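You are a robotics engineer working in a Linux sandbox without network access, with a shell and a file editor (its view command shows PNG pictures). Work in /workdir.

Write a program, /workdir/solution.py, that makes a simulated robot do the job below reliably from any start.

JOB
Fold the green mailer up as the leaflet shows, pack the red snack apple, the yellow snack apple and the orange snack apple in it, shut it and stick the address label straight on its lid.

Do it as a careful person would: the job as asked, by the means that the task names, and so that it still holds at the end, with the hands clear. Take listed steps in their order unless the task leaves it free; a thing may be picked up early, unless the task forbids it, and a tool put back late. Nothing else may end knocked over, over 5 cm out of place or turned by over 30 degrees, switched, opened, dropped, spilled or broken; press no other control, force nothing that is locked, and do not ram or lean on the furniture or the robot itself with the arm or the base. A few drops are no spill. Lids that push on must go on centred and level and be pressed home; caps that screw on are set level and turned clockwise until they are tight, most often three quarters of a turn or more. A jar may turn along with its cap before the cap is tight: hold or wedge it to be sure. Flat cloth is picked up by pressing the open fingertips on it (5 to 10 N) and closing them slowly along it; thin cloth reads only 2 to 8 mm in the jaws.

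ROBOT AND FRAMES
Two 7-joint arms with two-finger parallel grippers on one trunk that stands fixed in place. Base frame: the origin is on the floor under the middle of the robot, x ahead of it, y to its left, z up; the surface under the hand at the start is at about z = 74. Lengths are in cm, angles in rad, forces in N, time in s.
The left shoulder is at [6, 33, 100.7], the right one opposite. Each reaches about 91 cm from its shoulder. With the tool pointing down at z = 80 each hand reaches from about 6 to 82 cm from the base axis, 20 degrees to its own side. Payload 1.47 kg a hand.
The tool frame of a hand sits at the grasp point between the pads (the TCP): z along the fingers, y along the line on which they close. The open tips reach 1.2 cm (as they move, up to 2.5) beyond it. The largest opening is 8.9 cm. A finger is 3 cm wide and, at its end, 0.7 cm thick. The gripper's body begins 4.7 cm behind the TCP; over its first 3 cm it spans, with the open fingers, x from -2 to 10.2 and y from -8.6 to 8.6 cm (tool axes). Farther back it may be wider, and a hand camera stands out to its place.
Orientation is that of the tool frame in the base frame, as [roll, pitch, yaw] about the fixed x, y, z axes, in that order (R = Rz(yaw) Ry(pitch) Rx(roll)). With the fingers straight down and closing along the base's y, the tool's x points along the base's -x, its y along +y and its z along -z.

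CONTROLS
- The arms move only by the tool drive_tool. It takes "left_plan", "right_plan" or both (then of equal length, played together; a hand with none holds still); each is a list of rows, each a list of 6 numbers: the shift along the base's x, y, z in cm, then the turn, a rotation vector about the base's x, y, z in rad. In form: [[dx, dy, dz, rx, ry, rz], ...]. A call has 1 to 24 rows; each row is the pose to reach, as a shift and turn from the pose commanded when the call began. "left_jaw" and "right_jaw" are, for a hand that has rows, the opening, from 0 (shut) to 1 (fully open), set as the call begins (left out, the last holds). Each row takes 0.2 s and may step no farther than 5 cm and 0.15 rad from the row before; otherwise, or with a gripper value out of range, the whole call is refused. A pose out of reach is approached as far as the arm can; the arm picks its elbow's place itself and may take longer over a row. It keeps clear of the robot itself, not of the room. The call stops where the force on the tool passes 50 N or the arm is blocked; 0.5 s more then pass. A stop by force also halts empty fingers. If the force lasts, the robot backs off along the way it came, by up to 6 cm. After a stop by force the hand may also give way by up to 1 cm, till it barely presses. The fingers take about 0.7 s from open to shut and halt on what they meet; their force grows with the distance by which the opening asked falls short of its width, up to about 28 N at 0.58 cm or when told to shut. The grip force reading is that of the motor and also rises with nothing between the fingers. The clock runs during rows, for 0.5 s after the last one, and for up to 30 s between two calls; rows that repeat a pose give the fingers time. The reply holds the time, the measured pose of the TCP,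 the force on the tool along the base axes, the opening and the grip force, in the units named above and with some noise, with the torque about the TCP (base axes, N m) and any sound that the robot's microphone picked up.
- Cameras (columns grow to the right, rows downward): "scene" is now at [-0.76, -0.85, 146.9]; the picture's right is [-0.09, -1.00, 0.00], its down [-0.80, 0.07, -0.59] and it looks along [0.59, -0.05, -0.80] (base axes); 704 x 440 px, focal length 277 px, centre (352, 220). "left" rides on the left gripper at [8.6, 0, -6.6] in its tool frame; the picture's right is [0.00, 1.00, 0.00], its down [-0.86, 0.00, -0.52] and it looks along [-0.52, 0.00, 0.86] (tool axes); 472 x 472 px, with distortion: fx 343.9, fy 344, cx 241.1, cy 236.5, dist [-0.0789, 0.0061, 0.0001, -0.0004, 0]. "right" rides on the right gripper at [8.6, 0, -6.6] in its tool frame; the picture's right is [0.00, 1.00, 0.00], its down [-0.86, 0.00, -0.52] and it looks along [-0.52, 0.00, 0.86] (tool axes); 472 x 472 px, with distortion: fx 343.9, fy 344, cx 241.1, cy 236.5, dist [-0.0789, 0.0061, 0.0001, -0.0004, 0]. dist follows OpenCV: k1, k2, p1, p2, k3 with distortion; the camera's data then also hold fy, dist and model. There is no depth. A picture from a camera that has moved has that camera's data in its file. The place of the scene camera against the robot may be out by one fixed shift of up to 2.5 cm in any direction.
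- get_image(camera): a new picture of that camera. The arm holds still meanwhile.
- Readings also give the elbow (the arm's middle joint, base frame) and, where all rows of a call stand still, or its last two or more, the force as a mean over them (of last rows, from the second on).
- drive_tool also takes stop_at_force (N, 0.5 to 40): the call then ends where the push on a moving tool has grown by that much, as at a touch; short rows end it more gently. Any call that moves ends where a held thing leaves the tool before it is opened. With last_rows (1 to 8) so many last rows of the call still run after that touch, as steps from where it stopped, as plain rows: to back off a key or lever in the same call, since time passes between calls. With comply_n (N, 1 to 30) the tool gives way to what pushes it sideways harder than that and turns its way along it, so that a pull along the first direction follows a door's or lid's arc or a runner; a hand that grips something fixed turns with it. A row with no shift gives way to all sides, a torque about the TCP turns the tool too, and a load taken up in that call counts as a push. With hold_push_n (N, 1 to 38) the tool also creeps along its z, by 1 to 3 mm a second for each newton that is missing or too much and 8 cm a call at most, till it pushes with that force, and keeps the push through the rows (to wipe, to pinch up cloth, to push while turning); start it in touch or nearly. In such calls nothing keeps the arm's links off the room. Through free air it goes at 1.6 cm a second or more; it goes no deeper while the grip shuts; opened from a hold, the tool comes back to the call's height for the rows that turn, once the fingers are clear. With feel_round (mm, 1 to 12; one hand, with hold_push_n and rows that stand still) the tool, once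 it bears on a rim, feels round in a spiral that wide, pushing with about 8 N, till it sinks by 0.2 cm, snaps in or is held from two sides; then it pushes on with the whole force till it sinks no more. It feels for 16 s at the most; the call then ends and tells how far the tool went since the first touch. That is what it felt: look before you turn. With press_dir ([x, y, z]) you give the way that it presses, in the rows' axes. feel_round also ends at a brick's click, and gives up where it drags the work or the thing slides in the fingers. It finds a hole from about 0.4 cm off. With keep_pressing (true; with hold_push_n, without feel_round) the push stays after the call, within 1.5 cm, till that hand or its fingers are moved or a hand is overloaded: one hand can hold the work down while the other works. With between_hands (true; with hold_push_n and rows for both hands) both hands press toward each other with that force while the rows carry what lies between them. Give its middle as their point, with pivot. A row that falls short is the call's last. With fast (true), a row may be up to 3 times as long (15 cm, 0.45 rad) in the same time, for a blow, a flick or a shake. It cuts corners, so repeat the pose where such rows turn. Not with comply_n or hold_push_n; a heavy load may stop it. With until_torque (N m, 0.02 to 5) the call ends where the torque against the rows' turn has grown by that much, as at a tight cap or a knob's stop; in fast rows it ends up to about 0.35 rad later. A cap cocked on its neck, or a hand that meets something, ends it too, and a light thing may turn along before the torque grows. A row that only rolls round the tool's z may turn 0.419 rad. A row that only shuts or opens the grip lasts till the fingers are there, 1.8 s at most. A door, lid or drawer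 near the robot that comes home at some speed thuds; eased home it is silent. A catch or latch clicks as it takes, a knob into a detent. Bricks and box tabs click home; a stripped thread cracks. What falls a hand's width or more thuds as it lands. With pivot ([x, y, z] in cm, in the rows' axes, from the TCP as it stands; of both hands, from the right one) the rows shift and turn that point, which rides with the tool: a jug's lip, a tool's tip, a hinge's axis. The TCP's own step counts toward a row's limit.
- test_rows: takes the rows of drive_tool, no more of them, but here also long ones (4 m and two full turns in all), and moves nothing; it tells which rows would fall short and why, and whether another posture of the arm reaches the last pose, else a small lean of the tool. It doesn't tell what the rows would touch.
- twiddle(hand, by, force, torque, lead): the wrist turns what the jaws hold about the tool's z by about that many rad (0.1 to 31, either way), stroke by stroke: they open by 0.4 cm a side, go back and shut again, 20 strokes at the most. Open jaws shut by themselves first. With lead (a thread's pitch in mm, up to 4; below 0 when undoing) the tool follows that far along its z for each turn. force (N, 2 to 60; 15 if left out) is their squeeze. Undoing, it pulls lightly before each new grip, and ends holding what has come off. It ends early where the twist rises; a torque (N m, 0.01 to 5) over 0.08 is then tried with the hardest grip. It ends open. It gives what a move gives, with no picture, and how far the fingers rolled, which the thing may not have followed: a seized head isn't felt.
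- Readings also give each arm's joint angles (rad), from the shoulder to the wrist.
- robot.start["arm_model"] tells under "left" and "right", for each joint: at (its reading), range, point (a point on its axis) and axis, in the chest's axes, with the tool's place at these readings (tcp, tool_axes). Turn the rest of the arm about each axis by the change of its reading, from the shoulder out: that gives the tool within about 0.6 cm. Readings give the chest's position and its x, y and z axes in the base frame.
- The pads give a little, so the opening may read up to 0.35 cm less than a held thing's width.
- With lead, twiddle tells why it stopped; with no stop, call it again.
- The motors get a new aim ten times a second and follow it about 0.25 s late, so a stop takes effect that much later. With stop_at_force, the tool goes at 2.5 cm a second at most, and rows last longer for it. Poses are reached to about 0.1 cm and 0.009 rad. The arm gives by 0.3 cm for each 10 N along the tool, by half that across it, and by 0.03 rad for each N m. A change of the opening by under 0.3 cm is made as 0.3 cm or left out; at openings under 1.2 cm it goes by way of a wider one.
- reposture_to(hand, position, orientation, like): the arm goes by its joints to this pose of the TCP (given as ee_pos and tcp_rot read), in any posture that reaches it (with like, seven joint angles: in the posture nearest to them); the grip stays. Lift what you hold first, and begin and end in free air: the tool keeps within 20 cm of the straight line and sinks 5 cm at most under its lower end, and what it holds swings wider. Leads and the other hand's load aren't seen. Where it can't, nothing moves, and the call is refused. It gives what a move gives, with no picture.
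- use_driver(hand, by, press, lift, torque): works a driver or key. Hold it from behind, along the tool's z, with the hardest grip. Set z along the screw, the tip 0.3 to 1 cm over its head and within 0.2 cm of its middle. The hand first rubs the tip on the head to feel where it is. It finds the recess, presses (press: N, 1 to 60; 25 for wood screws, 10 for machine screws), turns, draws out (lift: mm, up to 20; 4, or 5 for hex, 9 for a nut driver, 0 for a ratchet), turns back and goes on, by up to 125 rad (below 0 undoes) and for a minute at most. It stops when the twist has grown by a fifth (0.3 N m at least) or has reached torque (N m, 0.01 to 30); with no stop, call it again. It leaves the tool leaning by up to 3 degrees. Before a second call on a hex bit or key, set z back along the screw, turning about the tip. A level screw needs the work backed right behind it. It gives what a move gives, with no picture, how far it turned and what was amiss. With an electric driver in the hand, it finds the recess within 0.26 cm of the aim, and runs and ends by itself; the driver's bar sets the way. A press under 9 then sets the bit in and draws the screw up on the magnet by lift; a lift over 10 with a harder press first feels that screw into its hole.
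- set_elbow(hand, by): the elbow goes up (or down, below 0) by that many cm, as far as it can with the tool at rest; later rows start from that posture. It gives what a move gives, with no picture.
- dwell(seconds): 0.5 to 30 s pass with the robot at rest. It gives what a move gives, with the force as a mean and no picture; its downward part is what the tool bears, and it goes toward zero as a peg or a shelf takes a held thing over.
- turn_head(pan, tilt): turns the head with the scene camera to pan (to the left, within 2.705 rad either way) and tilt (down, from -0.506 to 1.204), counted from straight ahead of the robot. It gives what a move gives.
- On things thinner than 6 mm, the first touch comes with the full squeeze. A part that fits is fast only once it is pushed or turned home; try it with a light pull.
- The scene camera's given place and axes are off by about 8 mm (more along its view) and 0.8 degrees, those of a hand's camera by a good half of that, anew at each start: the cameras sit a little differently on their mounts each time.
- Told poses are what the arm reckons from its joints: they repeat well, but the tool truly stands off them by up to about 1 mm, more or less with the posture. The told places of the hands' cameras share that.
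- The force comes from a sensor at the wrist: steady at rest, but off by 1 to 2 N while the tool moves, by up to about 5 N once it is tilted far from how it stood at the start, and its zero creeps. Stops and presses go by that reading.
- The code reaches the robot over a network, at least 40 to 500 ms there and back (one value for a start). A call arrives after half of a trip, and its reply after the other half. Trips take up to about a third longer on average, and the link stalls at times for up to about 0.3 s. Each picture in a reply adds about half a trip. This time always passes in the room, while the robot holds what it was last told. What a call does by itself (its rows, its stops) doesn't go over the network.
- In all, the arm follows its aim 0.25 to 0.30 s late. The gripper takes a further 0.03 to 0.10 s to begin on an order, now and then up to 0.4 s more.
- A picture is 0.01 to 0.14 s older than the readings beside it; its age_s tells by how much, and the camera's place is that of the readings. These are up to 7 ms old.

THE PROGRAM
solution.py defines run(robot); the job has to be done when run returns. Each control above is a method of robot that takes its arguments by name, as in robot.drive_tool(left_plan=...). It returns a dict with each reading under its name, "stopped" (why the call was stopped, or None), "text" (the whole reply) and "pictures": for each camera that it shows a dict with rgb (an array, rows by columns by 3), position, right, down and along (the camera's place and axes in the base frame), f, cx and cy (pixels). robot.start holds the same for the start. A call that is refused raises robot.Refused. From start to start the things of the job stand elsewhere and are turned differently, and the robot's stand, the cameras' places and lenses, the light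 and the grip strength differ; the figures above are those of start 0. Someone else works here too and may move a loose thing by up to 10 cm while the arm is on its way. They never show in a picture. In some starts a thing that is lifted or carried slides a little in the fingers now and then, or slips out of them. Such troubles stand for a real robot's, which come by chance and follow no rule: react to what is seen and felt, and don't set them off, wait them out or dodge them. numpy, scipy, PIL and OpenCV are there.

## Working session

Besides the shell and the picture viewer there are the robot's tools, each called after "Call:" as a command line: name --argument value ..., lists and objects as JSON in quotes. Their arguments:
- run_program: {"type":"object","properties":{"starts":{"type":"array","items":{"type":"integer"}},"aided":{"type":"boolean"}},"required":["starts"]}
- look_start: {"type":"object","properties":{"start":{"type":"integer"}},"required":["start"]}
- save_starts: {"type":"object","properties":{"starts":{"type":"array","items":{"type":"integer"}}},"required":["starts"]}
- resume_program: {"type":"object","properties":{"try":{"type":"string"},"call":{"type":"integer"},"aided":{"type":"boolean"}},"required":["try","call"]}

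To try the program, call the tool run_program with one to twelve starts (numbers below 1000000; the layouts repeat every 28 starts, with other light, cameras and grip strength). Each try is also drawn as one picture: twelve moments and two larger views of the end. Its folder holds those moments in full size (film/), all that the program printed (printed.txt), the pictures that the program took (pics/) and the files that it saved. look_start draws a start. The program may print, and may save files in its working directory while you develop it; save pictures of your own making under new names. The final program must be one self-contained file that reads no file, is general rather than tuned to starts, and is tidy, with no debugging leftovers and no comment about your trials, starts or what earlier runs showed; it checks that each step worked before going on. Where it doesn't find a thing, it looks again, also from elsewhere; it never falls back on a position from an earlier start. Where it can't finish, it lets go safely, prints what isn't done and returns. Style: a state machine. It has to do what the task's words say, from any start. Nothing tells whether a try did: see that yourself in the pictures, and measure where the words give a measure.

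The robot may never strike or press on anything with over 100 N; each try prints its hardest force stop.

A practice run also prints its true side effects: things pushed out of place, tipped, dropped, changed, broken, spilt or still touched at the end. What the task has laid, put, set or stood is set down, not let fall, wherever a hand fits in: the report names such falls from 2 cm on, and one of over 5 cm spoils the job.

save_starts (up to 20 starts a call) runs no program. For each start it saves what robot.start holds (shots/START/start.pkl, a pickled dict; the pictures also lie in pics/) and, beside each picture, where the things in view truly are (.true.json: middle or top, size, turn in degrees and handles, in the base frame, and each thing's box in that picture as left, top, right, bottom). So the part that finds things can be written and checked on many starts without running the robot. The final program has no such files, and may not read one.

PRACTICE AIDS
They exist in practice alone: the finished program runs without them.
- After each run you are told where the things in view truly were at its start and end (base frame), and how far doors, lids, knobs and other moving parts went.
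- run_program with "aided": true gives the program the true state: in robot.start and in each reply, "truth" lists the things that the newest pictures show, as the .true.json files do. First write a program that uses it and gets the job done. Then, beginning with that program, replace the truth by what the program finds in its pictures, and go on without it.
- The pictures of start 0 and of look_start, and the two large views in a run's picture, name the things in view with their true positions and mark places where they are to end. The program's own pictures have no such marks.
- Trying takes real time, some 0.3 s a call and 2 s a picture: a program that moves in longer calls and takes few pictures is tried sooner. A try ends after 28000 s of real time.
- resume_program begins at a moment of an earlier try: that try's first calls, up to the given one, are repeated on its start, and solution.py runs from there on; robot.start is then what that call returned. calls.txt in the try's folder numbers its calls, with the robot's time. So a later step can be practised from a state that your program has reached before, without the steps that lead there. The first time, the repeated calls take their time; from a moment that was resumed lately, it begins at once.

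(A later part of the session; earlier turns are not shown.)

Call:
run_program --starts '[7,1,3,8,14]' --aided true

```text
start 7: the program ran to its end; ended at 124 s after 70 calls; force stops 0; side effects: none; picture: runs/047_start7/film.png
truly, at the start (base frame, cm): green mailer middle [48.4, 3.6, 74.1], turned -105.0 degrees; snack apple middle [48.2, -34.5, 76.5], turned -3.0 degrees; green mailer inside top [48.8, 3.5, 74.3], turned -105.0 degrees; snack apple middle [62.7, -37.9, 76.6], turned -105.0 degrees; snack apple middle [61.9, -20.2, 76.6], turned -143.0 degrees; address label middle [60.8, 35.2, 81.5], turned -94.0 degrees; green mailer front wall middle [39.4, 6.0, 74.1], turned to 0.0 degrees (shut 90.0, open 0.0); green mailer left front ear middle [42.8, 18.2, 74.1], turned to -0.0 degrees (shut 90.0, open 0.0); green mailer left outer wall middle [52.0, 16.9, 74.1], turned to -0.0 degrees (shut 90.0, open 0.0); green mailer back wall middle [57.4, 1.1, 74.1], turned to -0.0 degrees (shut 90.0, open 0.0); green mailer left wall top middle [53.0, 20.5, 74.1], turned to 0.0 degrees (shut 90.0, open 0.0); green mailer left back ear middle [60.6, 13.3, 74.1], turned to 0.0 degrees (shut 90.0, open 0.0); green mailer right inner wall middle [42.8, -17.0, 74.1], turned to 0.0 degrees (shut 90.0, open 0.0); green mailer right front ear middle [36.2, -6.2, 74.1], turned to -0.0 degrees (shut 90.0, open 0.0); green mailer left inner wall middle [54.0, 24.1, 74.1], turned to 0.0 degrees (shut 90.0, open 0.0); green mailer right outer wall middle [44.8, -9.7, 74.1], turned to -0.0 degrees (shut 90.0, open 0.0)
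truly, at the end (base frame, cm): green mailer middle [41.7, 2.9, 74.2], turned -95.0 degrees; snack apple middle [48.2, -34.5, 76.5], turned -3.0 degrees; green mailer inside top [42.1, 2.8, 74.3], turned -95.0 degrees; snack apple middle [62.7, -37.9, 76.6], turned -105.0 degrees; snack apple middle [64.9, -30.3, 76.6], turned -153.0 degrees; address label middle [60.8, 35.2, 81.5], turned -94.0 degrees; green mailer left inner wall middle [43.6, 24.1, 74.2], turned to 0.0 degrees (shut 90.0, open 0.0); green mailer left wall top middle [43.2, 20.4, 74.2], turned to 0.0 degrees (shut 90.0, open 0.0)
truly, parts that move: green mailer front wall turns from 90 (shut) to 0 (open) degrees: 0 at the start, 0 to 0 on the way, -0 at the end; green mailer left front ear turns from 90 (shut) to 0 (open) degrees: -0 at the start, -0 to -0 on the way, -0 at the end; green mailer left outer wall turns from 90 (shut) to 0 (open) degrees: -0 at the start, -0 to -0 on the way, 0 at the end; green mailer back wall turns from 90 (shut) to 0 (open) degrees: -0 at the start, -0 to -0 on the way, -0 at the end; green mailer left wall top turns from 90 (shut) to 0 (open) degrees: 0 at the start, 0 to 0 on the way, 0 at the end; green mailer left back ear turns from 90 (shut) to 0 (open) degrees: 0 at the start, 0 to 0 on the way, -0 at the end; green mailer right inner wall turns from 90 (shut) to 0 (open) degrees: 0 at the start, 0 to 0 on the way, 0 at the end; green mailer right front ear turns from 90 (shut) to 0 (open) degrees: -0 at the start, -0 to -0 on the way, 0 at the end
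slide: the blank did not follow the fingers
slide: the blank did not follow the fingers
Not done: slide, back wall, front wall, right ears, left ears, left side, right side, pack, right wing, left wing, tuck, crease, shut, peel, stick

start 1: the program ran to its end; ended at 123 s after 70 calls; force stops 0; side effects: none; picture: runs/047_start1/film.png
truly, at the start (base frame, cm): green mailer middle [55.0, -10.7, 74.1], turned -100.0 degrees; snack apple middle [42.9, -32.6, 76.5], turned 164.0 degrees; green mailer inside top [55.4, -10.8, 74.3], turned -100.0 degrees; snack apple middle [57.2, -40.8, 76.6], turned 25.0 degrees; snack apple middle [78.2, -30.3, 76.6], turned 38.0 degrees; address label middle [62.0, 31.3, 81.5], turned -116.0 degrees; green mailer right inner wall middle [51.2, -31.7, 74.1], turned to 0.0 degrees (shut 90.0, open 0.0); green mailer right wall top middle [51.9, -28.0, 74.1], turned to 0.0 degrees (shut 90.0, open 0.0); green mailer right outer wall middle [52.5, -24.3, 74.1], turned to -0.0 degrees (shut 90.0, open 0.0); green mailer right front ear middle [43.7, -21.5, 74.1], turned to -0.0 degrees (shut 90.0, open 0.0); green mailer right back ear middle [61.8, -24.8, 74.1], turned to 0.0 degrees (shut 90.0, open 0.0); green mailer right lid wing middle [71.2, -25.6, 74.1], turned to 0.0 degrees (shut 90.0, open 0.0); green mailer left front ear middle [48.2, 3.4, 74.1], turned to -0.0 degrees (shut 90.0, open 0.0); green mailer front wall middle [45.8, -9.0, 74.1], turned to 0.0 degrees (shut 90.0, open 0.0); green mailer back wall middle [64.2, -12.4, 74.1], turned to -0.0 degrees (shut 90.0, open 0.0); green mailer left outer wall middle [57.5, 2.9, 74.1], turned to -0.0 degrees (shut 90.0, open 0.0)
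truly, at the end (base frame, cm): green mailer middle [47.6, -1.6, 74.2], turned -90.0 degrees; snack apple middle [44.1, -43.3, 76.5], turned 148.0 degrees; green mailer inside top [48.0, -1.6, 74.3], turned -90.0 degrees; snack apple middle [57.2, -40.8, 76.6], turned 25.0 degrees; snack apple middle [78.2, -30.3, 76.6], turned 38.0 degrees; address label middle [62.0, 31.3, 81.5], turned -116.0 degrees; green mailer right inner wall middle [47.6, -23.0, 74.2], turned to 0.0 degrees (shut 90.0, open 0.0)
truly, parts that move: green mailer right inner wall turns from 90 (shut) to 0 (open) degrees: 0 at the start, 0 to 0 on the way, 0 at the end; green mailer right wall top turns from 90 (shut) to 0 (open) degrees: 0 at the start, 0 to 0 on the way, 0 at the end; green mailer right outer wall turns from 90 (shut) to 0 (open) degrees: -0 at the start, -0 to -0 on the way, 0 at the end; green mailer right front ear turns from 90 (shut) to 0 (open) degrees: -0 at the start, -0 to 0.1 on the way, 0.1 at the end; green mailer right back ear turns from 90 (shut) to 0 (open) degrees: 0 at the start, 0 to 0 on the way, -0 at the end; green mailer right lid wing turns from 90 (shut) to 0 (open) degrees: 0 at the start, 0 to 0.1 on the way, 0.1 at the end; green mailer left front ear turns from 90 (shut) to 0 (open) degrees: -0 at the start, -0 to -0 on the way, -0 at the end; green mailer front wall turns from 90 (shut) to 0 (open) degrees: 0 at the start, 0 to 0 on the way, 0 at the end
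slide: the blank did not follow the fingers
slide: the blank did not follow the fingers
Not done: slide, back wall, front wall, right ears, left ears, left side, right side, pack, right wing, left wing, tuck, crease, shut, peel, stick

start 3: the program ran to its end; ended at 317 s after 177 calls; force stops 0; side effects: none; picture: runs/047_start3/film.png
truly, at the start (base frame, cm): green mailer middle [59.0, -9.3, 74.1], turned 42.0 degrees; snack apple middle [55.5, -49.3, 76.5], turned 77.0 degrees; green mailer inside top [58.7, -9.0, 74.3], turned 42.0 degrees; snack apple middle [48.0, -28.7, 76.6], turned -61.0 degrees; snack apple middle [55.7, -41.2, 76.6], turned 178.0 degrees; address label middle [47.7, 31.8, 81.5], turned -108.0 degrees; green mailer tuck flap middle [40.5, 10.9, 74.1], turned to -0.0 degrees (shut 90.0, open 0.0); green mailer lid middle [46.5, 4.4, 74.1], turned to -0.0 degrees (shut 90.0, open 0.0); green mailer left lid wing middle [37.8, -3.6, 74.1], turned to 0.0 degrees (shut 90.0, open 0.0); green mailer right lid wing middle [55.1, 12.3, 74.1], turned to 0.0 degrees (shut 90.0, open 0.0); green mailer back wall middle [52.6, -2.4, 74.1], turned to -0.0 degrees (shut 90.0, open 0.0); green mailer left inner wall middle [43.2, -23.7, 74.1], turned to 0.0 degrees (shut 90.0, open 0.0); green mailer left back ear middle [43.4, -11.1, 74.1], turned to 0.0 degrees (shut 90.0, open 0.0); green mailer left wall top middle [46.0, -21.2, 74.1], turned to 0.0 degrees (shut 90.0, open 0.0); label feeder middle [50.9, 30.7, 77.7], turned -108.0 degrees; green mailer left front ear middle [55.9, -24.7, 74.1], turned to -0.0 degrees (shut 90.0, open 0.0)
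truly, at the end (base frame, cm): green mailer middle [40.2, -7.6, 74.1], turned -99.0 degrees; snack apple middle [55.5, -49.3, 76.5], turned 77.0 degrees; green mailer inside top [40.6, -7.6, 74.3], turned -99.0 degrees; snack apple middle [63.9, -36.4, 76.6], turned -71.0 degrees; snack apple middle [55.7, -41.2, 76.6], turned 178.0 degrees; address label middle [47.7, 31.8, 81.5], turned -108.0 degrees; green mailer right lid wing middle [53.2, -21.5, 82.9], turned to 0.0 degrees (shut 90.0, open 0.0); label feeder middle [50.9, 30.7, 77.7], turned -108.0 degrees; green mailer right inner wall middle [36.9, -28.6, 74.2], turned to -0.0 degrees (shut 90.0, open 0.0); green mailer right wall top middle [37.5, -25.0, 74.2], turned to -0.0 degrees (shut 90.0, open 0.0); green mailer right front ear middle [30.7, -18.3, 77.4], turned to -39.3 degrees (shut 90.0, open 0.0); green mailer right back ear middle [46.4, -21.3, 76.5], turned to 0.5 degrees (shut 90.0, open 0.0); green mailer right outer wall middle [38.0, -21.2, 74.2], turned to 0.0 degrees (shut 90.0, open 0.0); green mailer tuck flap middle [61.3, -10.9, 89.0], turned to 1.1 degrees (shut 90.0, open 0.0)
truly, parts that move: green mailer tuck flap turns from 90 (shut) to 0 (open) degrees: -0 at the start, -0 to 2.2 on the way, 1.1 at the end; green mailer lid turns from 90 (shut) to 0 (open) degrees: -0 at the start, -1.5 to 11.2 on the way, -0.6 at the end; green mailer left lid wing turns from 90 (shut) to 0 (open) degrees: 0 at the start, 0 to 0.1 on the way, -0 at the end; green mailer right lid wing turns from 90 (shut) to 0 (open) degrees: 0 at the start, -0.1 to 0 on the way, 0 at the end; green mailer back wall turns from 90 (shut) to 0 (open) degrees: -0 at the start, -0.8 to 122 on the way, 44 at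 the end; green mailer left inner wall turns from 90 (shut) to 0 (open) degrees: 0 at the start, -2.2 to 0 on the way, -0.2 at the end; green mailer left back ear turns from 90 (shut) to 0 (open) degrees: 0 at the start, 0 to 0.4 on the way, 0.4 at the end; green mailer left wall top turns from 90 (shut) to 0 (open) degrees: 0 at the start, -2.1 to 0 on the way, -0.1 at the end
slide: the blank is not where it should be
front wall: front stands at 0 degrees
right ears: the lid is not between the fingers
right ears: the lid is not between the fingers
Not done: right ears, left ears, left side, right side, pack, right wing, left wing, tuck, crease, shut, peel, stick

start 8: the program ran to its end; ended at 152 s after 84 calls; force stops 0; side effects: none; picture: runs/047_start8/film.png
truly, at the start (base frame, cm): green mailer middle [50.8, 8.8, 74.1], turned -95.0 degrees; snack apple middle [42.3, -13.4, 76.6], turned -105.0 degrees; green mailer inside top [51.2, 8.8, 74.3], turned -95.0 degrees; snack apple middle [50.6, -23.7, 76.6], turned 142.0 degrees; snack apple middle [69.3, -23.0, 76.6], turned 130.0 degrees; address label middle [67.6, 39.3, 81.5], turned -124.0 degrees; green mailer left front ear middle [42.7, 22.2, 74.1], turned to -0.0 degrees (shut 90.0, open 0.0); green mailer front wall middle [41.5, 9.6, 74.1], turned to 0.0 degrees (shut 90.0, open 0.0); green mailer right inner wall middle [49.0, -12.4, 74.1], turned to -0.0 degrees (shut 90.0, open 0.0); green mailer left outer wall middle [52.0, 22.6, 74.1], turned to -0.0 degrees (shut 90.0, open 0.0); green mailer right wall top middle [49.3, -8.7, 74.1], turned to -0.0 degrees (shut 90.0, open 0.0); green mailer left wall top middle [52.4, 26.4, 74.1], turned to 0.0 degrees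 (shut 90.0, open 0.0); green mailer right outer wall middle [49.6, -4.9, 74.1], turned to -0.0 degrees (shut 90.0, open 0.0); green mailer right front ear middle [40.5, -2.9, 74.1], turned to -0.0 degrees (shut 90.0, open 0.0); green mailer left inner wall middle [52.7, 30.1, 74.1], turned to 0.0 degrees (shut 90.0, open 0.0); green mailer left back ear middle [61.1, 20.6, 74.1], turned to 0.0 degrees (shut 90.0, open 0.0)
truly, at the end (base frame, cm): green mailer middle [46.7, 3.7, 74.2], turned -95.0 degrees; snack apple middle [63.9, -31.5, 76.5], turned -133.0 degrees; green mailer inside top [47.1, 3.6, 74.3], turned -95.0 degrees; snack apple middle [55.8, -35.5, 76.6], turned 128.0 degrees; snack apple middle [69.3, -23.0, 76.6], turned 130.0 degrees; address label middle [67.6, 39.3, 81.5], turned -124.0 degrees; green mailer left inner wall middle [48.6, 24.9, 74.2], turned to 0.0 degrees (shut 90.0, open 0.0)
truly, parts that move: green mailer left front ear turns from 90 (shut) to 0 (open) degrees: -0 at the start, -0 to -0 on the way, -0 at the end; green mailer front wall turns from 90 (shut) to 0 (open) degrees: 0 at the start, 0 to 0 on the way, 0 at the end; green mailer right inner wall turns from 90 (shut) to 0 (open) degrees: -0 at the start, -0 to -0 on the way, 0 at the end; green mailer left outer wall turns from 90 (shut) to 0 (open) degrees: -0 at the start, -0 to -0 on the way, 0 at the end; green mailer right wall top turns from 90 (shut) to 0 (open) degrees: -0 at the start, -0 to -0 on the way, 0 at the end; green mailer left wall top turns from 90 (shut) to 0 (open) degrees: 0 at the start, 0 to 0 on the way, 0 at the end; green mailer right outer wall turns from 90 (shut) to 0 (open) degrees: -0 at the start, -0 to -0 on the way, -0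 at the end; green mailer right front ear turns from 90 (shut) to 0 (open) degrees: -0 at the start, -0 to -0 on the way, 0 at the end
slide: the blank did not follow the fingers
slide: the blank did not follow the fingers
Not done: slide, back wall, front wall, right ears, left ears, left side, right side, pack, right wing, left wing, tuck, crease, shut, peel, stick

start 14: the program ran to its end; ended at 102 s after 60 calls; force stops 0; side effects: none; picture: runs/047_start14/film.png
truly, at the start (base frame, cm): green mailer middle [50.5, -9.0, 74.1], turned -92.0 degrees; snack apple middle [48.9, -54.8, 76.5], turned 156.0 degrees; green mailer inside top [50.9, -9.1, 74.3], turned -92.0 degrees; snack apple middle [50.7, -44.4, 76.6], turned 49.0 degrees; snack apple middle [61.1, -47.5, 76.6], turned -100.0 degrees; address label middle [48.4, 23.8, 81.5], turned -77.0 degrees; green mailer left outer wall middle [51.0, 4.7, 74.1], turned to -0.0 degrees (shut 90.0, open 0.0); green mailer right inner wall middle [49.7, -30.3, 74.1], turned to 0.0 degrees (shut 90.0, open 0.0); green mailer left wall top middle [51.1, 8.5, 74.1], turned to 0.0 degrees (shut 90.0, open 0.0); green mailer left front ear middle [41.7, 3.9, 74.1], turned to -0.0 degrees (shut 90.0, open 0.0); green mailer left back ear middle [60.2, 3.2, 74.1], turned to 0.0 degrees (shut 90.0, open 0.0); green mailer left inner wall middle [51.3, 12.2, 74.1], turned to 0.0 degrees (shut 90.0, open 0.0); green mailer right wall top middle [49.8, -26.6, 74.1], turned to 0.0 degrees (shut 90.0, open 0.0); green mailer front wall middle [41.1, -8.7, 74.1], turned to 0.0 degrees (shut 90.0, open 0.0); green mailer back wall middle [59.8, -9.4, 74.1], turned to -0.0 degrees (shut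 90.0, open 0.0); green mailer right outer wall middle [49.9, -22.8, 74.1], turned to -0.0 degrees (shut 90.0, open 0.0)
truly, at the end (base frame, cm): green mailer middle [42.2, -8.9, 74.2], turned -84.0 degrees; snack apple middle [48.9, -54.8, 76.5], turned 156.0 degrees; green mailer inside top [42.6, -8.8, 74.3], turned -84.0 degrees; snack apple middle [50.7, -44.4, 76.6], turned 49.0 degrees; snack apple middle [61.1, -47.5, 76.6], turned -100.0 degrees; address label middle [48.4, 23.8, 81.5], turned -77.0 degrees; label feeder middle [51.6, 24.6, 77.7], turned -77.0 degrees; green mailer right inner wall middle [44.4, -30.1, 74.2], turned to 0.0 degrees (shut 90.0, open 0.0); green mailer right wall top middle [44.0, -26.4, 74.2], turned to 0.0 degrees (shut 90.0, open 0.0); green mailer right front ear middle [34.3, -22.4, 74.2], turned to 0.0 degrees (shut 90.0, open 0.0); green mailer right outer wall middle [43.6, -22.6, 74.2], turned to 0.0 degrees (shut 90.0, open 0.0)
truly, parts that move: green mailer left outer wall turns from 90 (shut) to 0 (open) degrees: -0 at the start, -0 to -0 on the way, -0 at the end; green mailer right inner wall turns from 90 (shut) to 0 (open) degrees: 0 at the start, 0 to 0 on the way, 0 at the end; green mailer left wall top turns from 90 (shut) to 0 (open) degrees: 0 at the start, 0 to 0 on the way, 0 at the end; green mailer left front ear turns from 90 (shut) to 0 (open) degrees: -0 at the start, -0 to -0 on the way, -0 at the end; green mailer left back ear turns from 90 (shut) to 0 (open) degrees: 0 at the start, -0.1 to 0 on the way, 0 at the end; green mailer left inner wall turns from 90 (shut) to 0 (open) degrees: 0 at the start, 0 to 0 on the way, 0 at the end; green mailer right wall top turns from 90 (shut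) to 0 (open) degrees: 0 at the start, 0 to 0 on the way, 0 at the end; green mailer front wall turns from 90 (shut) to 0 (open) degrees: 0 at the start, 0 to 0 on the way, 0 at the end
slide: the blank did not follow the fingers
slide: the blank did not follow the fingers
Not done: slide, back wall, front wall, right ears, left ears, left side, right side, pack, right wing, left wing, tuck, crease, shut, peel, stick
```

```bash
cd /workdir; sed -n '/== slide/,/TROUBLE/p' runs/047_start7/log.txt | head -45 | grep -v " pic " | cut -c1-200; echo; for s in 1 8 14 3; do echo $s; grep "steer_blank\|SEE" runs/047_start$s/log.txt | head -9 | cut -c1-160; done; grep -c " J\[" runs/047_start*/log.txt
```

```text
== slide call 18 t=40 apples [[48.4, -34.7], [62.9, -38.2], [62.0, -20.2]]
  19 50s pick/travel/travel R [19.39 19.51 13.83] F[0 0 0] g8.88 J[ 0.8  0.5 -0.7  1.7  0.4  1.1 -2.3] E[ 21 -23 124]
  21 51s clear_way/pick/take_apple R [19.33 19.45  8.77] F[0 0 0] g8.88 J[ 0.8  0.6 -0.7  1.7  0.4  1.  -2.4] E[ 22 -21 123]
  22 55s clear_way/pick/take_apple R [19.32 19.36  2.8 ] F[0 0 0] g8.88 J[ 0.7  0.7 -0.6  1.8  0.5  0.8 -2.4] E[ 24 -21 121]
  23 57s pick/take_apple/grip R [19.3  19.38  1.84] F[0 0 3] g5.28 J[ 0.7  0.7 -0.6  1.8  0.5  0.8 -2.4] E[ 24 -21 121]
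  24 58s clear_way/pick/take_apple R [19.28 19.36 12.83] F[ 0  0 -1] g5.28 J[ 0.8  0.5 -0.7  1.7  0.4  1.1 -2.3] E[ 21 -22 124]
  25 60s park/travel/travel R [28.28 24.94 10.71] F[-1  0 -1] g5.28 J[ 0.6  0.6 -0.7  1.6  0.5  1.1 -2.4] E[ 24 -24 122]
  26 61s clear_way/park/set_apple_down R [28.39 25.03  4.29] F[0 0 0] g5.28 J[ 0.6  0.7 -0.6  1.7  0.5  0.9 -2.4] E[ 26 -24 120]
  27 64s clear_way/park/set_apple_down R [28.3  25.04  1.83] F[0 0 0] g5.28 J[ 0.6  0.8 -0.6  1.7  0.5  0.9 -2.4] E[ 27 -23 119] STOP stopped in row 8 (right hand): the force on the tool changed by as
  28 65s park/set_apple_down/grip R [28.3  25.03  2.41] F[0 0 0] g7.71 J[ 0.6  0.8 -0.6  1.7  0.5  0.9 -2.4] E[ 27 -23 119]
  29 66s clear_way/park/set_apple_down R [28.35 24.92  9.82] F[0 0 0] g7.71 J[ 0.6  0.6 -0.7  1.7  0.4  1.  -2.4] E[ 25 -24 122]
  30 68s slide/clear_way/park R [28.34 24.92 13.32] F[0 0 0] g7.71 J[ 0.6  0.6 -0.7  1.6  0.4  1.1 -2.4] E[ 24 -24 123]
  31 72s stand_aside/travel/travel R [43.23  0.08 39.32] F[0 0 0] g7.71 J[ 0.5 -0.6 -0.4  2.  -0.2  1.7  0.1] E[ -4 -41 128]
  32 75s approach/poise_at_notches/travel L [-14.82  13.73   9.12] F[1 0 0] g0.0 J[ 0.6  0.7 -0.4  1.5  0.3  1.1 -1.7] E[ 25  22 121] R [14.76 13.68  9.05] F[0 0 0] g0.0
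SEE 35 (48.36,3.73,-105.2) err [0.11 0.07 0.1 ] 0.2 tilt 0 mm 0.111 stray 0.008 cpu 0.1 | 
  36 78s slide/steer_blank L [-14.84  13.63   2.1 ] F[0 0 0] g0.0 J[ 0.6  0.8 -0.4  1.5  0.4  0.9 -1.8] E[ 27  21 118] R [14.83 13.6   2.02] F[0 0 0] g0.0
  37 80s slide/steer_blank L [-14.84  13.71   0.25] F[0 0 0] g0.0 J[ 0.6  0.8 -0.4  1.5  0.4  0.9 -1.8] E[ 27  21 118] R [14.83 13.62  0.24] F[0 0 0] g0.0
  38 81s slide/steer_blank L [-12.88  13.15   0.06] F[0 0 0] g0.0 J[ 0.7  0.8 -0.4  1.6  0.4  0.9 -1.7] E[ 27  20 118] R [12.95 13.15  0.07] F[0 0 0] g0.0
  39 83s slide/steer_blank L [-10.15   2.29   0.3 ] F[-1  2  5] g0.0 J[ 0.9  0.5 -0.5  2.1  0.4  0.7 -1.4] E[ 20  20 124] R [14.73  9.07  0.33] F[0 2 4] g0.0
  40 85s slide/steer_blank L [-11.8    2.11   0.31] F[3 1 6] g0.0 J[ 0.9  0.5 -0.5  2.1  0.4  0.7 -1.5] E[ 20  21 124] R [16.58  9.78  0.07] F[-1 -2  2] g0.0
  41 86s slide/steer_blank L [-12.07   2.18   9.06] F[0 0 0] g0.0 J[ 0.9  0.3 -0.6  2.   0.3  0.8 -1.4] E[ 16  24 127] R [16.52  9.91  9.02] F[0 0 0] g0.0
SEE 44 (43.14,2.64,-98.4) err [0.04 0.07 0.2 ] -0.6 tilt 0 mm 0.093 stray 0.006 cpu 0.2 | 
TROUBLE slide the blank did not follow the fingers
== slide call 50 t=97 apples [[48.4, -34.7], [62.9, -38.2], [65.1, -30.5]]
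  51 101s approach/poise_at_notches/travel L [-14.81  13.62   9.02] F[0 0 0] g0.0 J[ 0.8  0.5 -0.5  1.8  0.3  0.9 -1.6] E[ 20  23 125] R [14.8  13.59  9.  ] F[0 0 0] g0.0
SEE 54 (43.16,2.70,-98.5) err [0.09 0.05 0.2 ] -0.5 tilt 0 mm 0.096 stray 0.004 cpu 0.2 | 
  55 104s slide/steer_blank L [-14.85  13.72   2.09] F[0 0 0] g0.0 J[ 0.7  0.6 -0.4  1.9  0.3  0.8 -1.6] E[ 23  22 123] R [14.81 13.58  2.  ] F[0 0 0] g0.0
  56 106s slide/steer_blank L [-14.83  13.67   0.27] F[0 0 0] g0.0 J[ 0.7  0.6 -0.4  1.9  0.3  0.7 -1.6] E[ 23  21 122] R [14.83 13.61  0.2 ] F[0 0 0] g0.0
  57 108s slide/steer_blank L [-12.9   13.19   0.09] F[0 0 0] g0.0 J[ 0.7  0.6 -0.4  1.9  0.4  0.7 -1.6] E[ 23  20 122] R [12.93 13.14  0.08] F[0 0 0] g0.0
  58 109s slide/steer_blank L [-11.57   8.46   0.31] F[0 2 4] g0.0 J[ 0.8  0.5 -0.5  2.1  0.4  0.6 -1.4] E[ 20  21 124] R [13.93 12.2   0.1 ] F[0 0 0] g0.0
  59 110s slide/steer_blank L [-13.41   8.54   0.31] F[2 0 5] g0.0 J[ 0.8  0.5 -0.5  2.1  0.4  0.6 -1.5] E[ 20  22 124] R [15.83 12.97  0.08] F[0 0 0] g0.0
  60 112s slide/steer_blank L [-13.57   8.58   9.06] F[0 0 0] g0.0 J[ 0.9  0.3 -0.6  2.   0.2  0.8 -1.4] E[ 16  24 127] R [15.77 12.91  9.05] F[0 0 0] g0.0

1
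SEE 16 (55.03,-10.70,-100.3) err [ 0.   -0.03  0.1 ] 0.3 tilt 0  cpu 0.3 | 
SEE 34 (55.09,-10.65,-100.4) err [ 0.06 -0.08  0.1 ] 0.4 tilt 0 mm 0.224 stray 0.119 cpu 0.8 | 
  35 75s slide/steer_blank L [-14.9   13.58   2.18] F[0 0 0] g0.0 R [14.82 13.68  2.09] F[0 0 0] g0.0
  36 77s slide/steer_blank L [-14.88  13.59   0.37] F[0 0 0] g0.0 R [14.83 13.71  0.25] F[0 0 0] g0.0
  37 79s slide/steer_blank L [-12.97  13.15   0.22] F[-1  0  0] g0.0 R [12.89 13.25  0.1 ] F[0 0 0] g0.0
  38 82s slide/steer_blank L [-23.79  -1.21   0.28] F[1 2 4] g0.0 R [1.66 3.65 0.32] F[3 1 6] g0.0
  39 84s slide/steer_blank L [-25.85  -1.2    0.04] F[0 0 0] g0.0 R [3.1  4.24 0.31] F[-2 -2  7] g0.0
  40 85s slide/steer_blank L [-25.78  -1.14   9.1 ] F[0 0 0] g0.0 R [3.5  4.37 9.01] F[0 0 0] g0.0
SEE 43 (49.97,-3.95,-93.6) err [ 0.06 -0.07  0.2 ] 0.6 tilt 0 mm 0.141 stray 0.032 cpu 0.7 | 
8
SEE 17 (50.87,8.78,-95.1) err [-0.02 -0.07  0.1 ] 0.1 tilt 0  cpu 0.3 | 
SEE 49 (50.89,8.83,-95.0) err [ 0.03 -0.09  0.1 ] 0.0 tilt 0 mm 0.105 stray 0.020 cpu 0.2 | 
  50 105s slide/steer_blank L [-14.84  13.69   2.08] F[0 0 0] g0.0 J[ 0.5  0.7 -0.5  1.6  0.4  0.9 -1.7] E[ 27  23 119] R [14.81 13.67  1.97] F[0 0 0] g0.0
  51 107s slide/steer_blank L [-14.8   13.67   0.24] F[0 0 0] g0.0 J[ 0.5  0.8 -0.4  1.6  0.4  0.8 -1.7] E[ 27  23 119] R [14.76 13.66  0.17] F[0 0 0] g0.0
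  52 109s slide/steer_blank L [-12.95  13.31   0.2 ] F[-1  0  3] g0.0 J[ 0.6  0.8 -0.4  1.6  0.4  0.8 -1.7] E[ 27  22 119] R [12.91 13.23  0.09] F[2 0 2] g0.0
  53 111s slide/steer_blank L [-4.66  6.88  0.28] F[-3 -1 13] g0.0 J[ 0.8  0.6 -0.5  1.9  0.4  0.7 -1.5] E[ 22  20 122] R [20.83  9.19  0.27] F[-2  2  5] g0.0
  54 112s slide/steer_blank L [-6.4   7.08  0.27] F[ 2 -1  6] g0.0 J[ 0.8  0.6 -0.5  1.9  0.4  0.7 -1.5] E[ 23  20 122] R [22.93  9.72  0.  ] F[0 0 2] g0.0
  55 114s slide/steer_blank L [-6.59  7.19  9.07] F[0 0 0] g0.0 J[ 0.8  0.5 -0.5  1.8  0.3  0.9 -1.4] E[ 20  23 125] R [22.88  9.75  8.99] F[1 0 0] g0.0
SEE 58 (48.15,4.15,-95.2) err [-0.04 -0.06  0.2 ] 0.2 tilt 0 mm 0.091 stray 0.014 cpu 0.2 | 
14
SEE 18 (50.42,-9.07,-92.0) err [-0.07  0.08  0.1 ] -0.0 tilt 0  cpu 0.3 | 
SEE 24 (50.49,-9.10,-91.9) err [-0.1   0.01  0.1 ] -0.1 tilt 0 mm 0.090 stray 0.007 cpu 0.2 | 
  25 55s slide/steer_blank L [-14.81  13.66   1.9 ] F[0 0 0] g0.0 R [14.85 13.65  2.09] F[0 0 0] g0.0 J[ 0.4  0.6 -0.3  1.7  0.3  0.8  1.6] E[ 26 -26 121]
  26 57s slide/steer_blank L [-14.82  13.67   0.07] F[0 0 0] g0.0 R [14.86 13.67  0.25] F[0 0 0] g0.0 J[ 0.4  0.7 -0.3  1.7  0.3  0.8  1.6] E[ 27 -25 120]
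  27 59s slide/steer_blank L [-12.87  13.21  -0.02] F[0 1 1] g0.0 R [12.98 13.17  0.07] F[0 0 0] g0.0 J[ 0.5  0.7 -0.3  1.7  0.3  0.8  1.6] E[ 27 -25 121]
  28 61s slide/steer_blank L [-15.91   2.27   0.24] F[2 1 6] g0.0 R [9.85 3.14 0.27] F[2 1 5] g0.0 J[ 0.6  0.4 -0.4  2.1  0.3  0.6  1.7] E[ 20 -24 125]
  29 63s slide/steer_blank L [-17.68   2.56   0.26] F[ 4 -1  7] g0.0 R [11.36  3.52  0.27] F[-3  0  5] g0.0 J[ 0.6  0.4 -0.4  2.1  0.3  0.6  1.6] E[ 21 -25 125]
  30 64s slide/steer_blank L [-18.01   2.6    8.89] F[0 0 0] g0.0 J[ 0.8  0.4 -0.4  1.9  0.2  0.9 -1.2] E[ 18  23 126] R [11.64  3.66  9.09] F[0 0 0] g0.0 J[ 0.
SEE 33 (43.95,-8.07,-84.3) err [-0.07 -0.04  0.2 ] -0.7 tilt 0 mm 0.088 stray 0.007 cpu 0.2 | 
3
SEE 18 (58.88,-9.35,42.4) err [ 0.12 -0.04  0.1 ] -0.4 tilt 0  cpu 0.3 | 
SEE 37 (58.94,-9.28,42.5) err [ 0.03 -0.05  0.1 ] -0.5 tilt 0 mm 0.122 stray 0.013 cpu 0.2 | 
  38 81s slide/steer_blank L [11.31 25.99  1.96] F[0 0 0] g0.0 J[ 1.2  0.5 -0.9  2.2  0.6  0.7 -2.5] E[ 15  19 125] R [-18.17  -7.77   2.11] F[0 0 0] g0.0 J[ 0.
  39 82s slide/steer_blank L [11.43 25.99  0.11] F[0 0 0] g0.0 J[ 1.2  0.5 -0.8  2.2  0.6  0.7 -2.5] E[ 16  18 125] R [-18.12  -7.81   0.26] F[0 0 0] g0.0 J[ 0.
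  40 84s slide/steer_blank L [10.38 25.17  0.03] F[0 0 0] g0.0 J[ 1.2  0.5 -0.8  2.2  0.6  0.7 -2.5] E[ 16  18 124] R [-17.06  -6.74   0.18] F[0 0 0] g0.0 J[ 0.
  41 87s slide/steer_blank L [19.61 12.6   0.3 ] F[-1  2  7] g0.0 R [-22.31  10.75   0.27] F[ 1 -1  4] g0.0 J[ 1.   0.  -0.5  2.7  0.   0.4  0.6] E[ 11 -30 130]
  42 88s slide/steer_blank L [20.62 12.15  0.26] F[-3  0  6] g0.0 R [-23.82  10.86   0.16] F[1 1 2] g0.0 J[ 1.  -0.  -0.5  2.8 -0.   0.4  0.6] E[ 10 -31 130]
  43 90s slide/steer_blank L [20.92 12.35  9.06] F[0 0 1] g0.0 R [-23.85  10.71   9.19] F[0 0 0] g0.0 J[ 1.  -0.4 -0.5  2.7 -0.2  0.8  0.8] E[  4 -40 130]
SEE 46 (55.50,-10.76,13.5) err [-0.01 -0.04  0.2 ] -0.5 tilt 0 mm 0.204 stray 0.005 cpu 0.8 | 
runs/047_start1/log.txt:21
runs/047_start14/log.txt:27
runs/047_start3/log.txt:108
runs/047_start7/log.txt:40
runs/047_start8/log.txt:50
```

```bash
cd /workdir; grep -n -i -A22 "def cage\|def notch" runs/019_start7/solution.py | head -70; grep -i -B1 -A8 "cage" runs/019_start7/printed.txt | head -30; grep -n -A20 "def cage\|def slide" runs/036_start7/solution.py | head -50; head -12 runs/036_start7/printed.txt | cut -c1-200
```

```text
135:def cage(b,F,G):
136-    def P(F,s,x,z,y=13.3): return F.pose((s*x,y,z),-UP,s*X)
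137-    side={'left':-1,'right':1}
138-    b.rows({h:b.route(h,P(F,s,15,10,14)) for h,s in side.items()},{h:0 for h in HANDS})
139-    b.rows({h:b.path(h,[P(F,s,15,1,14),P(F,s,15,0.1,14)]) for h,s in side.items()})
140-    b.rows({h:b.path(h,[P(F,s,13.3,0.0)],0.6) for h,s in side.items()}); b.say('in',F,*HANDS)
141-    b.rows({h:b.path(h,[P(F,s,11.3,0.0,13.1)],0.15) for h,s in side.items()},stop_at_force=4); b.say('seat',F,*HANDS)
142-    rel={h:(F.inv(b.cmd[h][0]),F.R.T@b.cmd[h][1]) for h in HANDS}
143-    n=int(max(np.linalg.norm(G.o-F.o)/1.2,abs(G.yaw-F.yaw)/3))+1
144-    Fs=[Frame(*(F.o+(G.o-F.o)*t)[:2],F.yaw+(G.yaw-F.yaw)*t) for t in np.arange(1,n+1)/n]
145-    b.rows({h:[(f.p(rel[h][0]),f.R@rel[h][1]) for f in Fs] for h in HANDS}); b.say('moved',G,*HANDS)
146-    b.rows({h:b.path(h,[P(G,s,13.6,0.2,13.6),P(G,s,14,8,13.6)]) for h,s in side.items()})
147-def hold(b,h,F,point,z,x,depth=0.75):
148-    b.go(h,[F.pose(A(*point,1.0),z,x)])
149-    b.go(h,[F.pose(A(*point,0.3-depth),z,x)],step=0.4)
150-def back_wall(b,F):
151-    L=lambda y,z:F.pose((-6,y,z),-UP,-Y)
152-    def T(th,tilt,gap,x=6.0,r=21.5,lean=0):
153-        d=A(0,cos(th),sin(th)); n=A(0,-sin(th),cos(th))
154-        z=(-X*cos(lean)-d*sin(lean))*cos(tilt)-n*sin(tilt)
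155-        return F.pose(A(x,5.9,0.15)+r*d-(0.15*n if gap>1 else 0),z,d,gap,-n if gap>1 else None)
156-    b.rows({'left':b.route('left',L(-11.8,4)),'right':b.route('right',T(6,25,OPEN,x=13),[F.p((22,22,14))])},{'left':0,'right':OPEN})
157-    b.go('left',[L(-11.8,0.5)]); b.go('left',[L(-11.8,-1.1)],step=0.3)
moved t=16.4 l: tip=[-12.83  13.2    0.03] F=[-1.4  0.  -0.1] g=0.0 r: tip=[12.7  13.2   0.05] F=[ 1.6 -0.2  0.2] g=0.0
ANG caged M=(40.2, 2.8, 74.2, -90.0, 0)
ANG seesaw M=(39.0, 2.7, 78.0, -90.0, 28) front=-4.3
held t=38.7 l: tip=[-5.9   0.05  0.26] F=[-2.3 -5.1 16.7] g=0.0 r: tip=[ 4.27 26.85  6.18] F=[ 0.4  1.7 -0.3] g=8.88
ANG held M=(37.1, 3.0, 74.1, -90.0, 0) tuck flap=4.3 back=15.6 lid=11.9
85 t=43.9 l: tip=[-5.78  0.13  0.26] F=[-0.9 -4.8 18. ] g=0.0 r: tip=[ 6.    3.43 21.91] F=[ 0.7  1.  -0.1] g=8.88
[ 0.27 -0.08  0.04  2.36  1.21  1.02 -1.98]
ANG 85 M=(37.0, 2.9, 74.1, -91.0, 0) back=68.4 tuck flap=3.7 lid=10.6
pinch t=48.1 l: tip=[-5.78  0.17  0.26] F=[-1.  -3.8 17.1] g=0.0 r: tip=[ 5.98  7.69 21.45] F=[-0.3  0.2  0.4] g=0.33
130 t=54.0 r: tip=[ 5.95 -7.93 16.66] F=[-0.8  0.4  3.1] g=0.33
lid t=194.9 r: tip=[ 6.97 16.19 13.37] F=[ 0.1 -0.  -0.1] g=0.33
ANG H1 (48.1, -9.0, 74.2, -90.0, 0) back=52 tuck flap=1
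front flat t=207.2 l: tip=[ 6.23 -4.79  2.24] F=[-0.7  2.1 -0.1] g=0.0 r: tip=[-6.94 16.11 13.31] F=[-0.2 -2.2  0. ] g=0.33
ANG  (47.4, -9.3, 74.3, -89.0, 1) LfrontE=172 front=81 lid=2 tuck flap=1
back flat t=216.1 l: tip=[6.29 7.15 4.22] F=[ 2.  -4.   5.1] g=0.0 r: tip=[-7.15 16.37 13.3 ] F=[-2.4  2.4  0. ] g=0.27
ANG  (48.1, -9.1, 74.5, -91.0, 3) LbackE=172 LfrontE=93 back=52 lid=4
ANG rest (48.1, -9.0, 74.2, -90.0, 0) LbackE=95 LfrontE=93
lid t=230.2 l: tip=[ 7.01 16.26 13.38] F=[-1.3  0.5 -0.3] g=0.33
ANG H2 (48.1, 0.0, 74.2, -90.0, 0) LbackE=95 LfrontE=93 back=52
front flat t=250.5 l: tip=[-6.97 16.2  13.4 ] F=[ 1.2 -1.7 -0.3] g=0.27 r: tip=[ 6.19 -4.84  2.16] F=[0.2 1.8 0.2] g=0.0
ANG  (47.7, 0.3, 74.3, -91.0, 1) LbackE=95 RfrontE=172 front=77
back flat t=259.4 l: tip=[-7.17 16.4  13.35] F=[-0.7  2.4 -0.3] g=0.33 r: tip=[6.25 7.06 4.19] F=[ 2.8 -4.2  6.6] g=0.0
```

```bash
cd /workdir; grep -v " pic " runs/047_start3/log.txt | sed 's/ J\[[^]]*\] E\[[^]]*\]//g' | sed -n '/== back wall/,$p' | cut -c1-190 | head -90; grep "SEE\|TROUBLE" runs/047_start3/log.txt | head -10 | cut -c1-120
```

```text
== back wall call 73 t=131 apples [[55.5, -49.2], [55.7, -41.3], [63.9, -36.5]]
  74 135s poise_at_tuck/travel/travel R [12.1  25.34 18.06] F[0 0 0] g8.88
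  75 139s poise_at_tuck/travel/travel L [ -6.9  -13.31   7.96] F[0 0 0] g0.0
SEE 77 (44.85,-4.07,-90.0) err [0.03 0.05 0.2 ] -0.0 tilt 0 mm 0.730 stray 0.019 cpu 0.1 | 
  78 141s back_wall/get_under_tuck R [12.08 25.26  6.02] F[0 0 0] g8.88
  79 143s back_wall/get_under_tuck L [ -6.93 -13.26   0.57] F[0 0 0] g0.0
  80 144s back_wall/get_under_tuck L [ -6.95 -13.2   -0.67] F[-1  0  3] g0.0
  81 146s back_wall/get_under_tuck R [ 4.11 27.4   6.23] F[1 0 0] g8.88
  82 147s back_wall/get_under_tuck L [ -6.96 -13.29   1.46] F[0 0 0] g0.0
  83 148s back_wall/get_under_tuck L [ -6.95 -13.25   3.97] F[0 0 0] g0.0
  84 150s sweep_back_wall/travel/travel L [-7.92 -1.8   4.22] F[-1  0  0] g0.0
  85 151s back_wall/sweep_back_wall/press L [-7.9  -1.77  1.69] F[-1  0  0] g0.0
  86 152s back_wall/sweep_back_wall/press L [-7.9  -1.73  1.2 ] F[-2 -1  5] g0.0
  87 153s sweep_back_wall/press/bear L [-7.9  -1.73  1.18] F[-4 -2 12] g0.0
  88 154s sweep_back_wall/press/bear L [-7.9  -1.72  1.17] F[-5 -2 15] g0.0
  89 156s back_wall/sweep_back_wall l [-7.81 -1.73  1.18] F[-3 -3 16] g0.0 R [ 6.05 19.99 17.62] F[1 1 0] g8.88
  90 161s back_wall/sweep_back_wall l [-7.74 -1.75  1.18] F[-2 -4 15] g0.0 R [ 7.39 -9.67 17.14] F[-1  4  4] g5.07
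  91 166s back_wall/sweep_back_wall l [-7.73 -1.74  1.17] F[-1 -2 14] g0.0 R [20.07 16.74 25.64] F[0 0 0] g5.01
  92 168s back_wall/sweep_back_wall L [-11.99  -1.84  11.18] F[-1  0  0] g0.0
SEE 94 (44.46,-4.24,-92.6) err [0.06 0.04 0.1 ] 0.6 tilt 0 mm 0.220 stray 0.016 cpu 0.2 | back=55/54
== front wall call 94 t=168 apples [[55.5, -49.2], [55.7, -41.3], [63.9, -36.5]]
  95 174s lookout/travel/travel L [-16.83  -2.56  15.43] F[0 0 0] g0.0
  96 176s lookout/travel/travel L [-17.91  -2.95  17.05] F[0 0 0] g0.0
SEE 98 (44.45,-4.27,-92.2) err [0.03 0.05 0.1 ] 0.2 tilt 0 mm 0.078 stray 0.010 cpu 0.1 | back=55
  99 182s pin_base/travel/travel R [-0.99  4.27 10.16] F[0 0 0] g0.0
  100 184s front_wall/pin_base/press R [-1.02  4.26  1.76] F[0 0 0] g0.0
  101 185s front_wall/pin_base/press R [-1.16  4.26  1.21] F[ 0 -1  3] g0.0
  102 186s pin_base/press/bear R [-1.16  4.29  1.19] F[ 1 -4 10] g0.0
  103 187s pin_base/press/bear R [-1.17  4.3   1.18] F[ 2 -5 13] g0.0
SEE 105 (44.44,-4.24,-92.4) err [0.06 0.07 0.1 ] 0.4 tilt 0 mm 0.222 stray 0.009 cpu 0.1 | back=55/54
  106 190s fold_front_wall/travel/travel L [ -3.1  -14.96   8.54] F[0 0 1] g0.0 r [-1.14  4.34  1.19] F[ 1 -4 12] g0.0
  107 192s front_wall/fold_front_wall L [ -3.12 -13.94  -3.49] F[0 0 0] g0.0 r [-1.16  4.36  1.2 ] F[ 1 -4 13] g0.0
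  108 197s front_wall/fold_front_wall L [-3.02 -5.57  4.69] F[ 0 -8  2] g0.0 r [-0.95  5.43  1.9 ] F[ 1  9 18] g0.0
  109 199s front_wall/fold_front_wall L [ -3.11 -12.92   6.07] F[0 0 0] g0.0 r [-1.    4.75  1.21] F[1 3 9] g0.0
  110 202s fold_front_wall/travel/travel L [ -1.89 -11.66   6.88] F[-1 -1  0] g0.0 r [-1.01  4.74  1.21] F[ 2  2 10] g0.0
  111 208s front_wall/fold_front_wall L [-1.91 -1.69  3.29] F[0 0 0] g0.0 r [-1.02  4.71  1.21] F[ 2  2 10] g0.0
  112 209s front_wall/fold_front_wall L [-1.9  -1.23  1.67] F[ 0 -1  0] g0.0 r [-1.02  4.71  1.21] F[ 2  2 10] g0.0
  113 210s front_wall/fold_front_wall/bear L [-1.89 -1.2   1.38] F[ 0 -1  0] g0.0 r [-1.02  4.71  1.21] F[2 2 9] g0.0
  114 211s front_wall/fold_front_wall/bear L [-1.88 -1.2   1.08] F[ 0 -1  0] g0.0 r [-1.02  4.71  1.21] F[ 2  2 10] g0.0
  115 212s front_wall/fold_front_wall/bear L [-1.88 -1.21  1.  ] F[-2 -2  5] g0.0 r [-1.02  4.71  1.21] F[ 2  2 10] g0.0
  116 213s front_wall/fold_front_wall/bear L [-1.88 -1.21  0.98] F[-3 -4 11] g0.0 r [-1.01  4.71  1.21] F[2 2 9] g0.0
  117 214s front_wall/fold_front_wall/bear L [-1.88 -1.21  0.97] F[-5 -6 18] g0.0 r [-1.01  4.71  1.21] F[1 3 9] g0.0
  118 218s front_wall/fold_front_wall L [ -1.84 -10.8   11.19] F[ 0 -1  0] g0.0 r [-1.03  4.71  1.21] F[1 3 9] g0.0
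  119 220s front_wall/fold_front_wall R [14.92 -0.71 16.6 ] F[0 1 0] g0.0
  120 222s lookout/travel/travel L [-17.92  -3.07  17.03] F[0 0 0] g0.0
SEE 122 (44.95,-4.29,-93.5) err [0.11 0.06 0.1 ] 0.5 tilt 0 mm 0.109 stray 0.007 cpu 0.2 | back=55
TROUBLE front wall front stands at 0 degrees
  123 225s back_off L [-17.92  -3.96  31.03] F[0 0 0] g0.0
  124 226s back_off R [21.15 -0.88 28.47] F[0 0 0] g0.0
  125 229s stand_aside/travel/travel L [-41.66 -10.44  38.54] F[0 0 0] g0.0
  126 232s stand_aside/travel/travel R [34.13 -5.9  38.59] F[0 0 1] g0.0
SEE 127 (44.88,-4.39,-93.3) err [0.   0.12 0.1 ] 0.3 tilt 0 mm 0.075 stray 0.010 cpu 0.1 | back=55
== front wall call 128 t=232 apples [[55.5, -49.2], [55.6, -41.3], [63.9, -36.5]]
  129 237s lookout/travel/travel L [-17.98  -2.96  16.96] F[0 0 0] g0.0
SEE 131 (44.96,-4.27,-93.4) err [0.12 0.05 0.1 ] 0.4 tilt 0 mm 0.113 stray 0.007 cpu 0.1 | front=0/20 back=55/43
  132 240s pin_base/travel/travel R [-1.04  4.31 10.22] F[0 0 0] g0.0
  133 242s front_wall/pin_base/press R [-1.14  4.35  1.74] F[0 0 1] g0.0
  134 243s front_wall/pin_base/press R [-1.12  4.24  1.23] F[ 0 -1  4] g0.0
  135 244s pin_base/press/bear R [-1.13  4.27  1.21] F[ 1 -3  9] g0.0
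  136 244s pin_base/press/bear R [-1.13  4.33  1.21] F[ 2 -5 14] g0.0
SEE 138 (45.03,-4.24,-93.4) err [0.06 0.07 0.1 ] 0.4 tilt 0 mm 0.258 stray 0.009 cpu 0.1 | front=0/20 back=55/43
  139 248s fold_front_wall/travel/travel L [ -3.15 -14.91   8.55] F[0 0 1] g0.0 r [-1.1   4.3   1.21] F[ 2 -4 12] g0.0
  140 250s front_wall/fold_front_wall L [ -3.23 -13.92  -3.46] F[0 0 0] g0.0 r [-1.11  4.31  1.21] F[ 2 -4 14] g0.0
  141 255s front_wall/fold_front_wall L [-3.23 -5.37  4.62] F[-2 -5  0] g0.0 r [-1.11  4.6   1.28] F[ 1  1 12] g0.0
  142 257s front_wall/fold_front_wall L [ -3.17 -12.93   5.99] F[0 0 0] g0.0 r [-1.13  4.59  1.2 ] F[ 0  1 11] g0.0
  143 261s fold_front_wall/travel/travel L [ -1.88 -11.65   6.94] F[0 0 0] g0.0 r [-1.13  4.59  1.2 ] F[ 0  1 10] g0.0
  144 266s front_wall/fold_front_wall L [-1.86 -1.96  3.72] F[-4 -8 14] g0.0 r [-1.09  4.63  1.19] F[0 2 9] g0.0
  145 268s front_wall/fold_front_wall L [-1.85 -1.26  2.46] F[-4 -8 20] g0.0 r [-1.09  4.63  1.19] F[ 0  2 10] g0.0
  146 268s front_wall/fold_front_wall/bear L [-1.84 -1.23  2.39] F[-4 -8 23] g0.0 r [-1.08  4.64  1.19] F[0 3 9] g0.0
  147 269s front_wall/fold_front_wall/bear L [-1.83 -1.23  2.38] F[-4 -8 24] g0.0 r [-1.08  4.64  1.19] F[0 3 9] g0.0
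  148 273s front_wall/fold_front_wall L [ -1.96 -10.82  11.17] F[-1 -1  0] g0.0 r [-1.08  4.63  1.19] F[ 0  2 10] g0.0
  149 275s front_wall/fold_front_wall R [15.   -0.78 16.63] F[0 0 1] g0.0
  150 277s lookout/travel/travel L [-17.93  -2.95  17.01] F[0 0 0] g0.0
SEE 152 (45.34,-4.27,-93.6) err [0.02 0.16 0.1 ] 0.6 tilt 0 mm 0.112 stray 0.008 cpu 0.2 | front=89 back=55 RfrontE=-41/-39 LfrontE=-41/-39
== right ears call 152 t=277 apples [[55.5, -49.2], [55.6, -41.3], [63.9, -36.5]]
  153 282s poise_at_lid/travel/travel L [-17.98  17.71  18.76] F[ 0 -1  0] g7.03
SEE 155 (45.28,-4.47,-93.5) err [-0.18  0.21  0.1 ] 0.5 tilt 0 mm 0.520 stray 0.014 cpu 0.1 | front=89/88 back=56 RfrontE=-41/-39 LfrontE=-41
  156 285s ready/hold/grip_lid L [-7.56 15.52 14.08] F[-1  0  0] g7.03
  157 286s hold/grip_lid/grip L [-6.97 15.35 13.94] F[-1 -1  0] g0.0
TROUBLE right ears the lid is not between the fingers
  158 288s back_off R [21.04 -1.04 28.36] F[0 0 0] g0.0
  159 289s back_off/let_go L [-6.97 15.36 13.95] F[-1 -1  0] g0.0
  160 290s let_go/leave_lid/grip L [-7.01 15.37 13.96] F[-1 -1  0] g4.0
  161 292s back_off/let_go/leave_lid L [-19.3   17.68  20.29] F[-1 -1  0] g4.0
  162 297s stand_aside/travel/travel L [-41.85 -10.73  38.53] F[0 0 0] g4.0
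  163 300s stand_aside/travel/travel R [34.07 -6.22 38.64] F[0 0 1] g0.0
SEE 164 (41.84,-6.54,-97.8) err [0.04 0.17 0.2 ] -0.2 tilt 0 mm 0.085 stray 0.018 cpu 0.1 | front=89 back=56 RfrontE=-41/-39 LfrontE=-41
== right ears call 165 t=300 apples [[55.5, -49.2], [55.7, -41.3], [63.9, -36.5]]
  166 305s poise_at_lid/travel/travel L [-18.06  17.38  18.93] F[-1 -1  0] g7.0
SEE 168 (41.82,-6.60,-97.9) err [-0.02  0.18  0.2 ] -0.1 tilt 0 mm 0.516 stray 0.010 cpu 0.1 | front=89 back=57/44 RfrontE=-41 LfrontE=-41/-39
SEE 18 (58.88,-9.35,42.4) err [ 0.12 -0.04  0.1 ] -0.4 tilt 0  cpu 0.3 | 
SEE 37 (58.94,-9.28,42.5) err [ 0.03 -0.05  0.1 ] -0.5 tilt 0 mm 0.122 stray 0.013 cpu 0.2 | 
SEE 46 (55.50,-10.76,13.5) err [-0.01 -0.04  0.2 ] -0.5 tilt 0 mm 0.204 stray 0.005 cpu 0.8 | 
SEE 53 (55.56,-10.80,13.2) err [-0.06  0.02  0.2 ] -0.2 tilt 0 mm 0.207 stray 0.014 cpu 0.2 | 
TROUBLE slide the blank is not where it should be
SEE 58 (55.46,-10.85,13.6) err [0.05 0.04 0.2 ] -0.6 tilt 0 mm 0.078 stray 0.016 cpu 0.1 | 
SEE 63 (55.58,-10.80,13.3) err [-0.08  0.02  0.2 ] -0.3 tilt 0 mm 0.215 stray 0.016 cpu 0.2 | 
SEE 73 (44.87,-4.03,-90.0) err [0.07 0.03 0.2 ] 0.0 tilt 0 mm 0.118 stray 0.007 cpu 0.2 | 
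SEE 77 (44.85,-4.07,-90.0) err [0.03 0.05 0.2 ] -0.0 tilt 0 mm 0.730 stray 0.019 cpu 0.1 | 
SEE 94 (44.46,-4.24,-92.6) err [0.06 0.04 0.1 ] 0.6 tilt 0 mm 0.220 stray 0.016 cpu 0.2 | back=55/54
```

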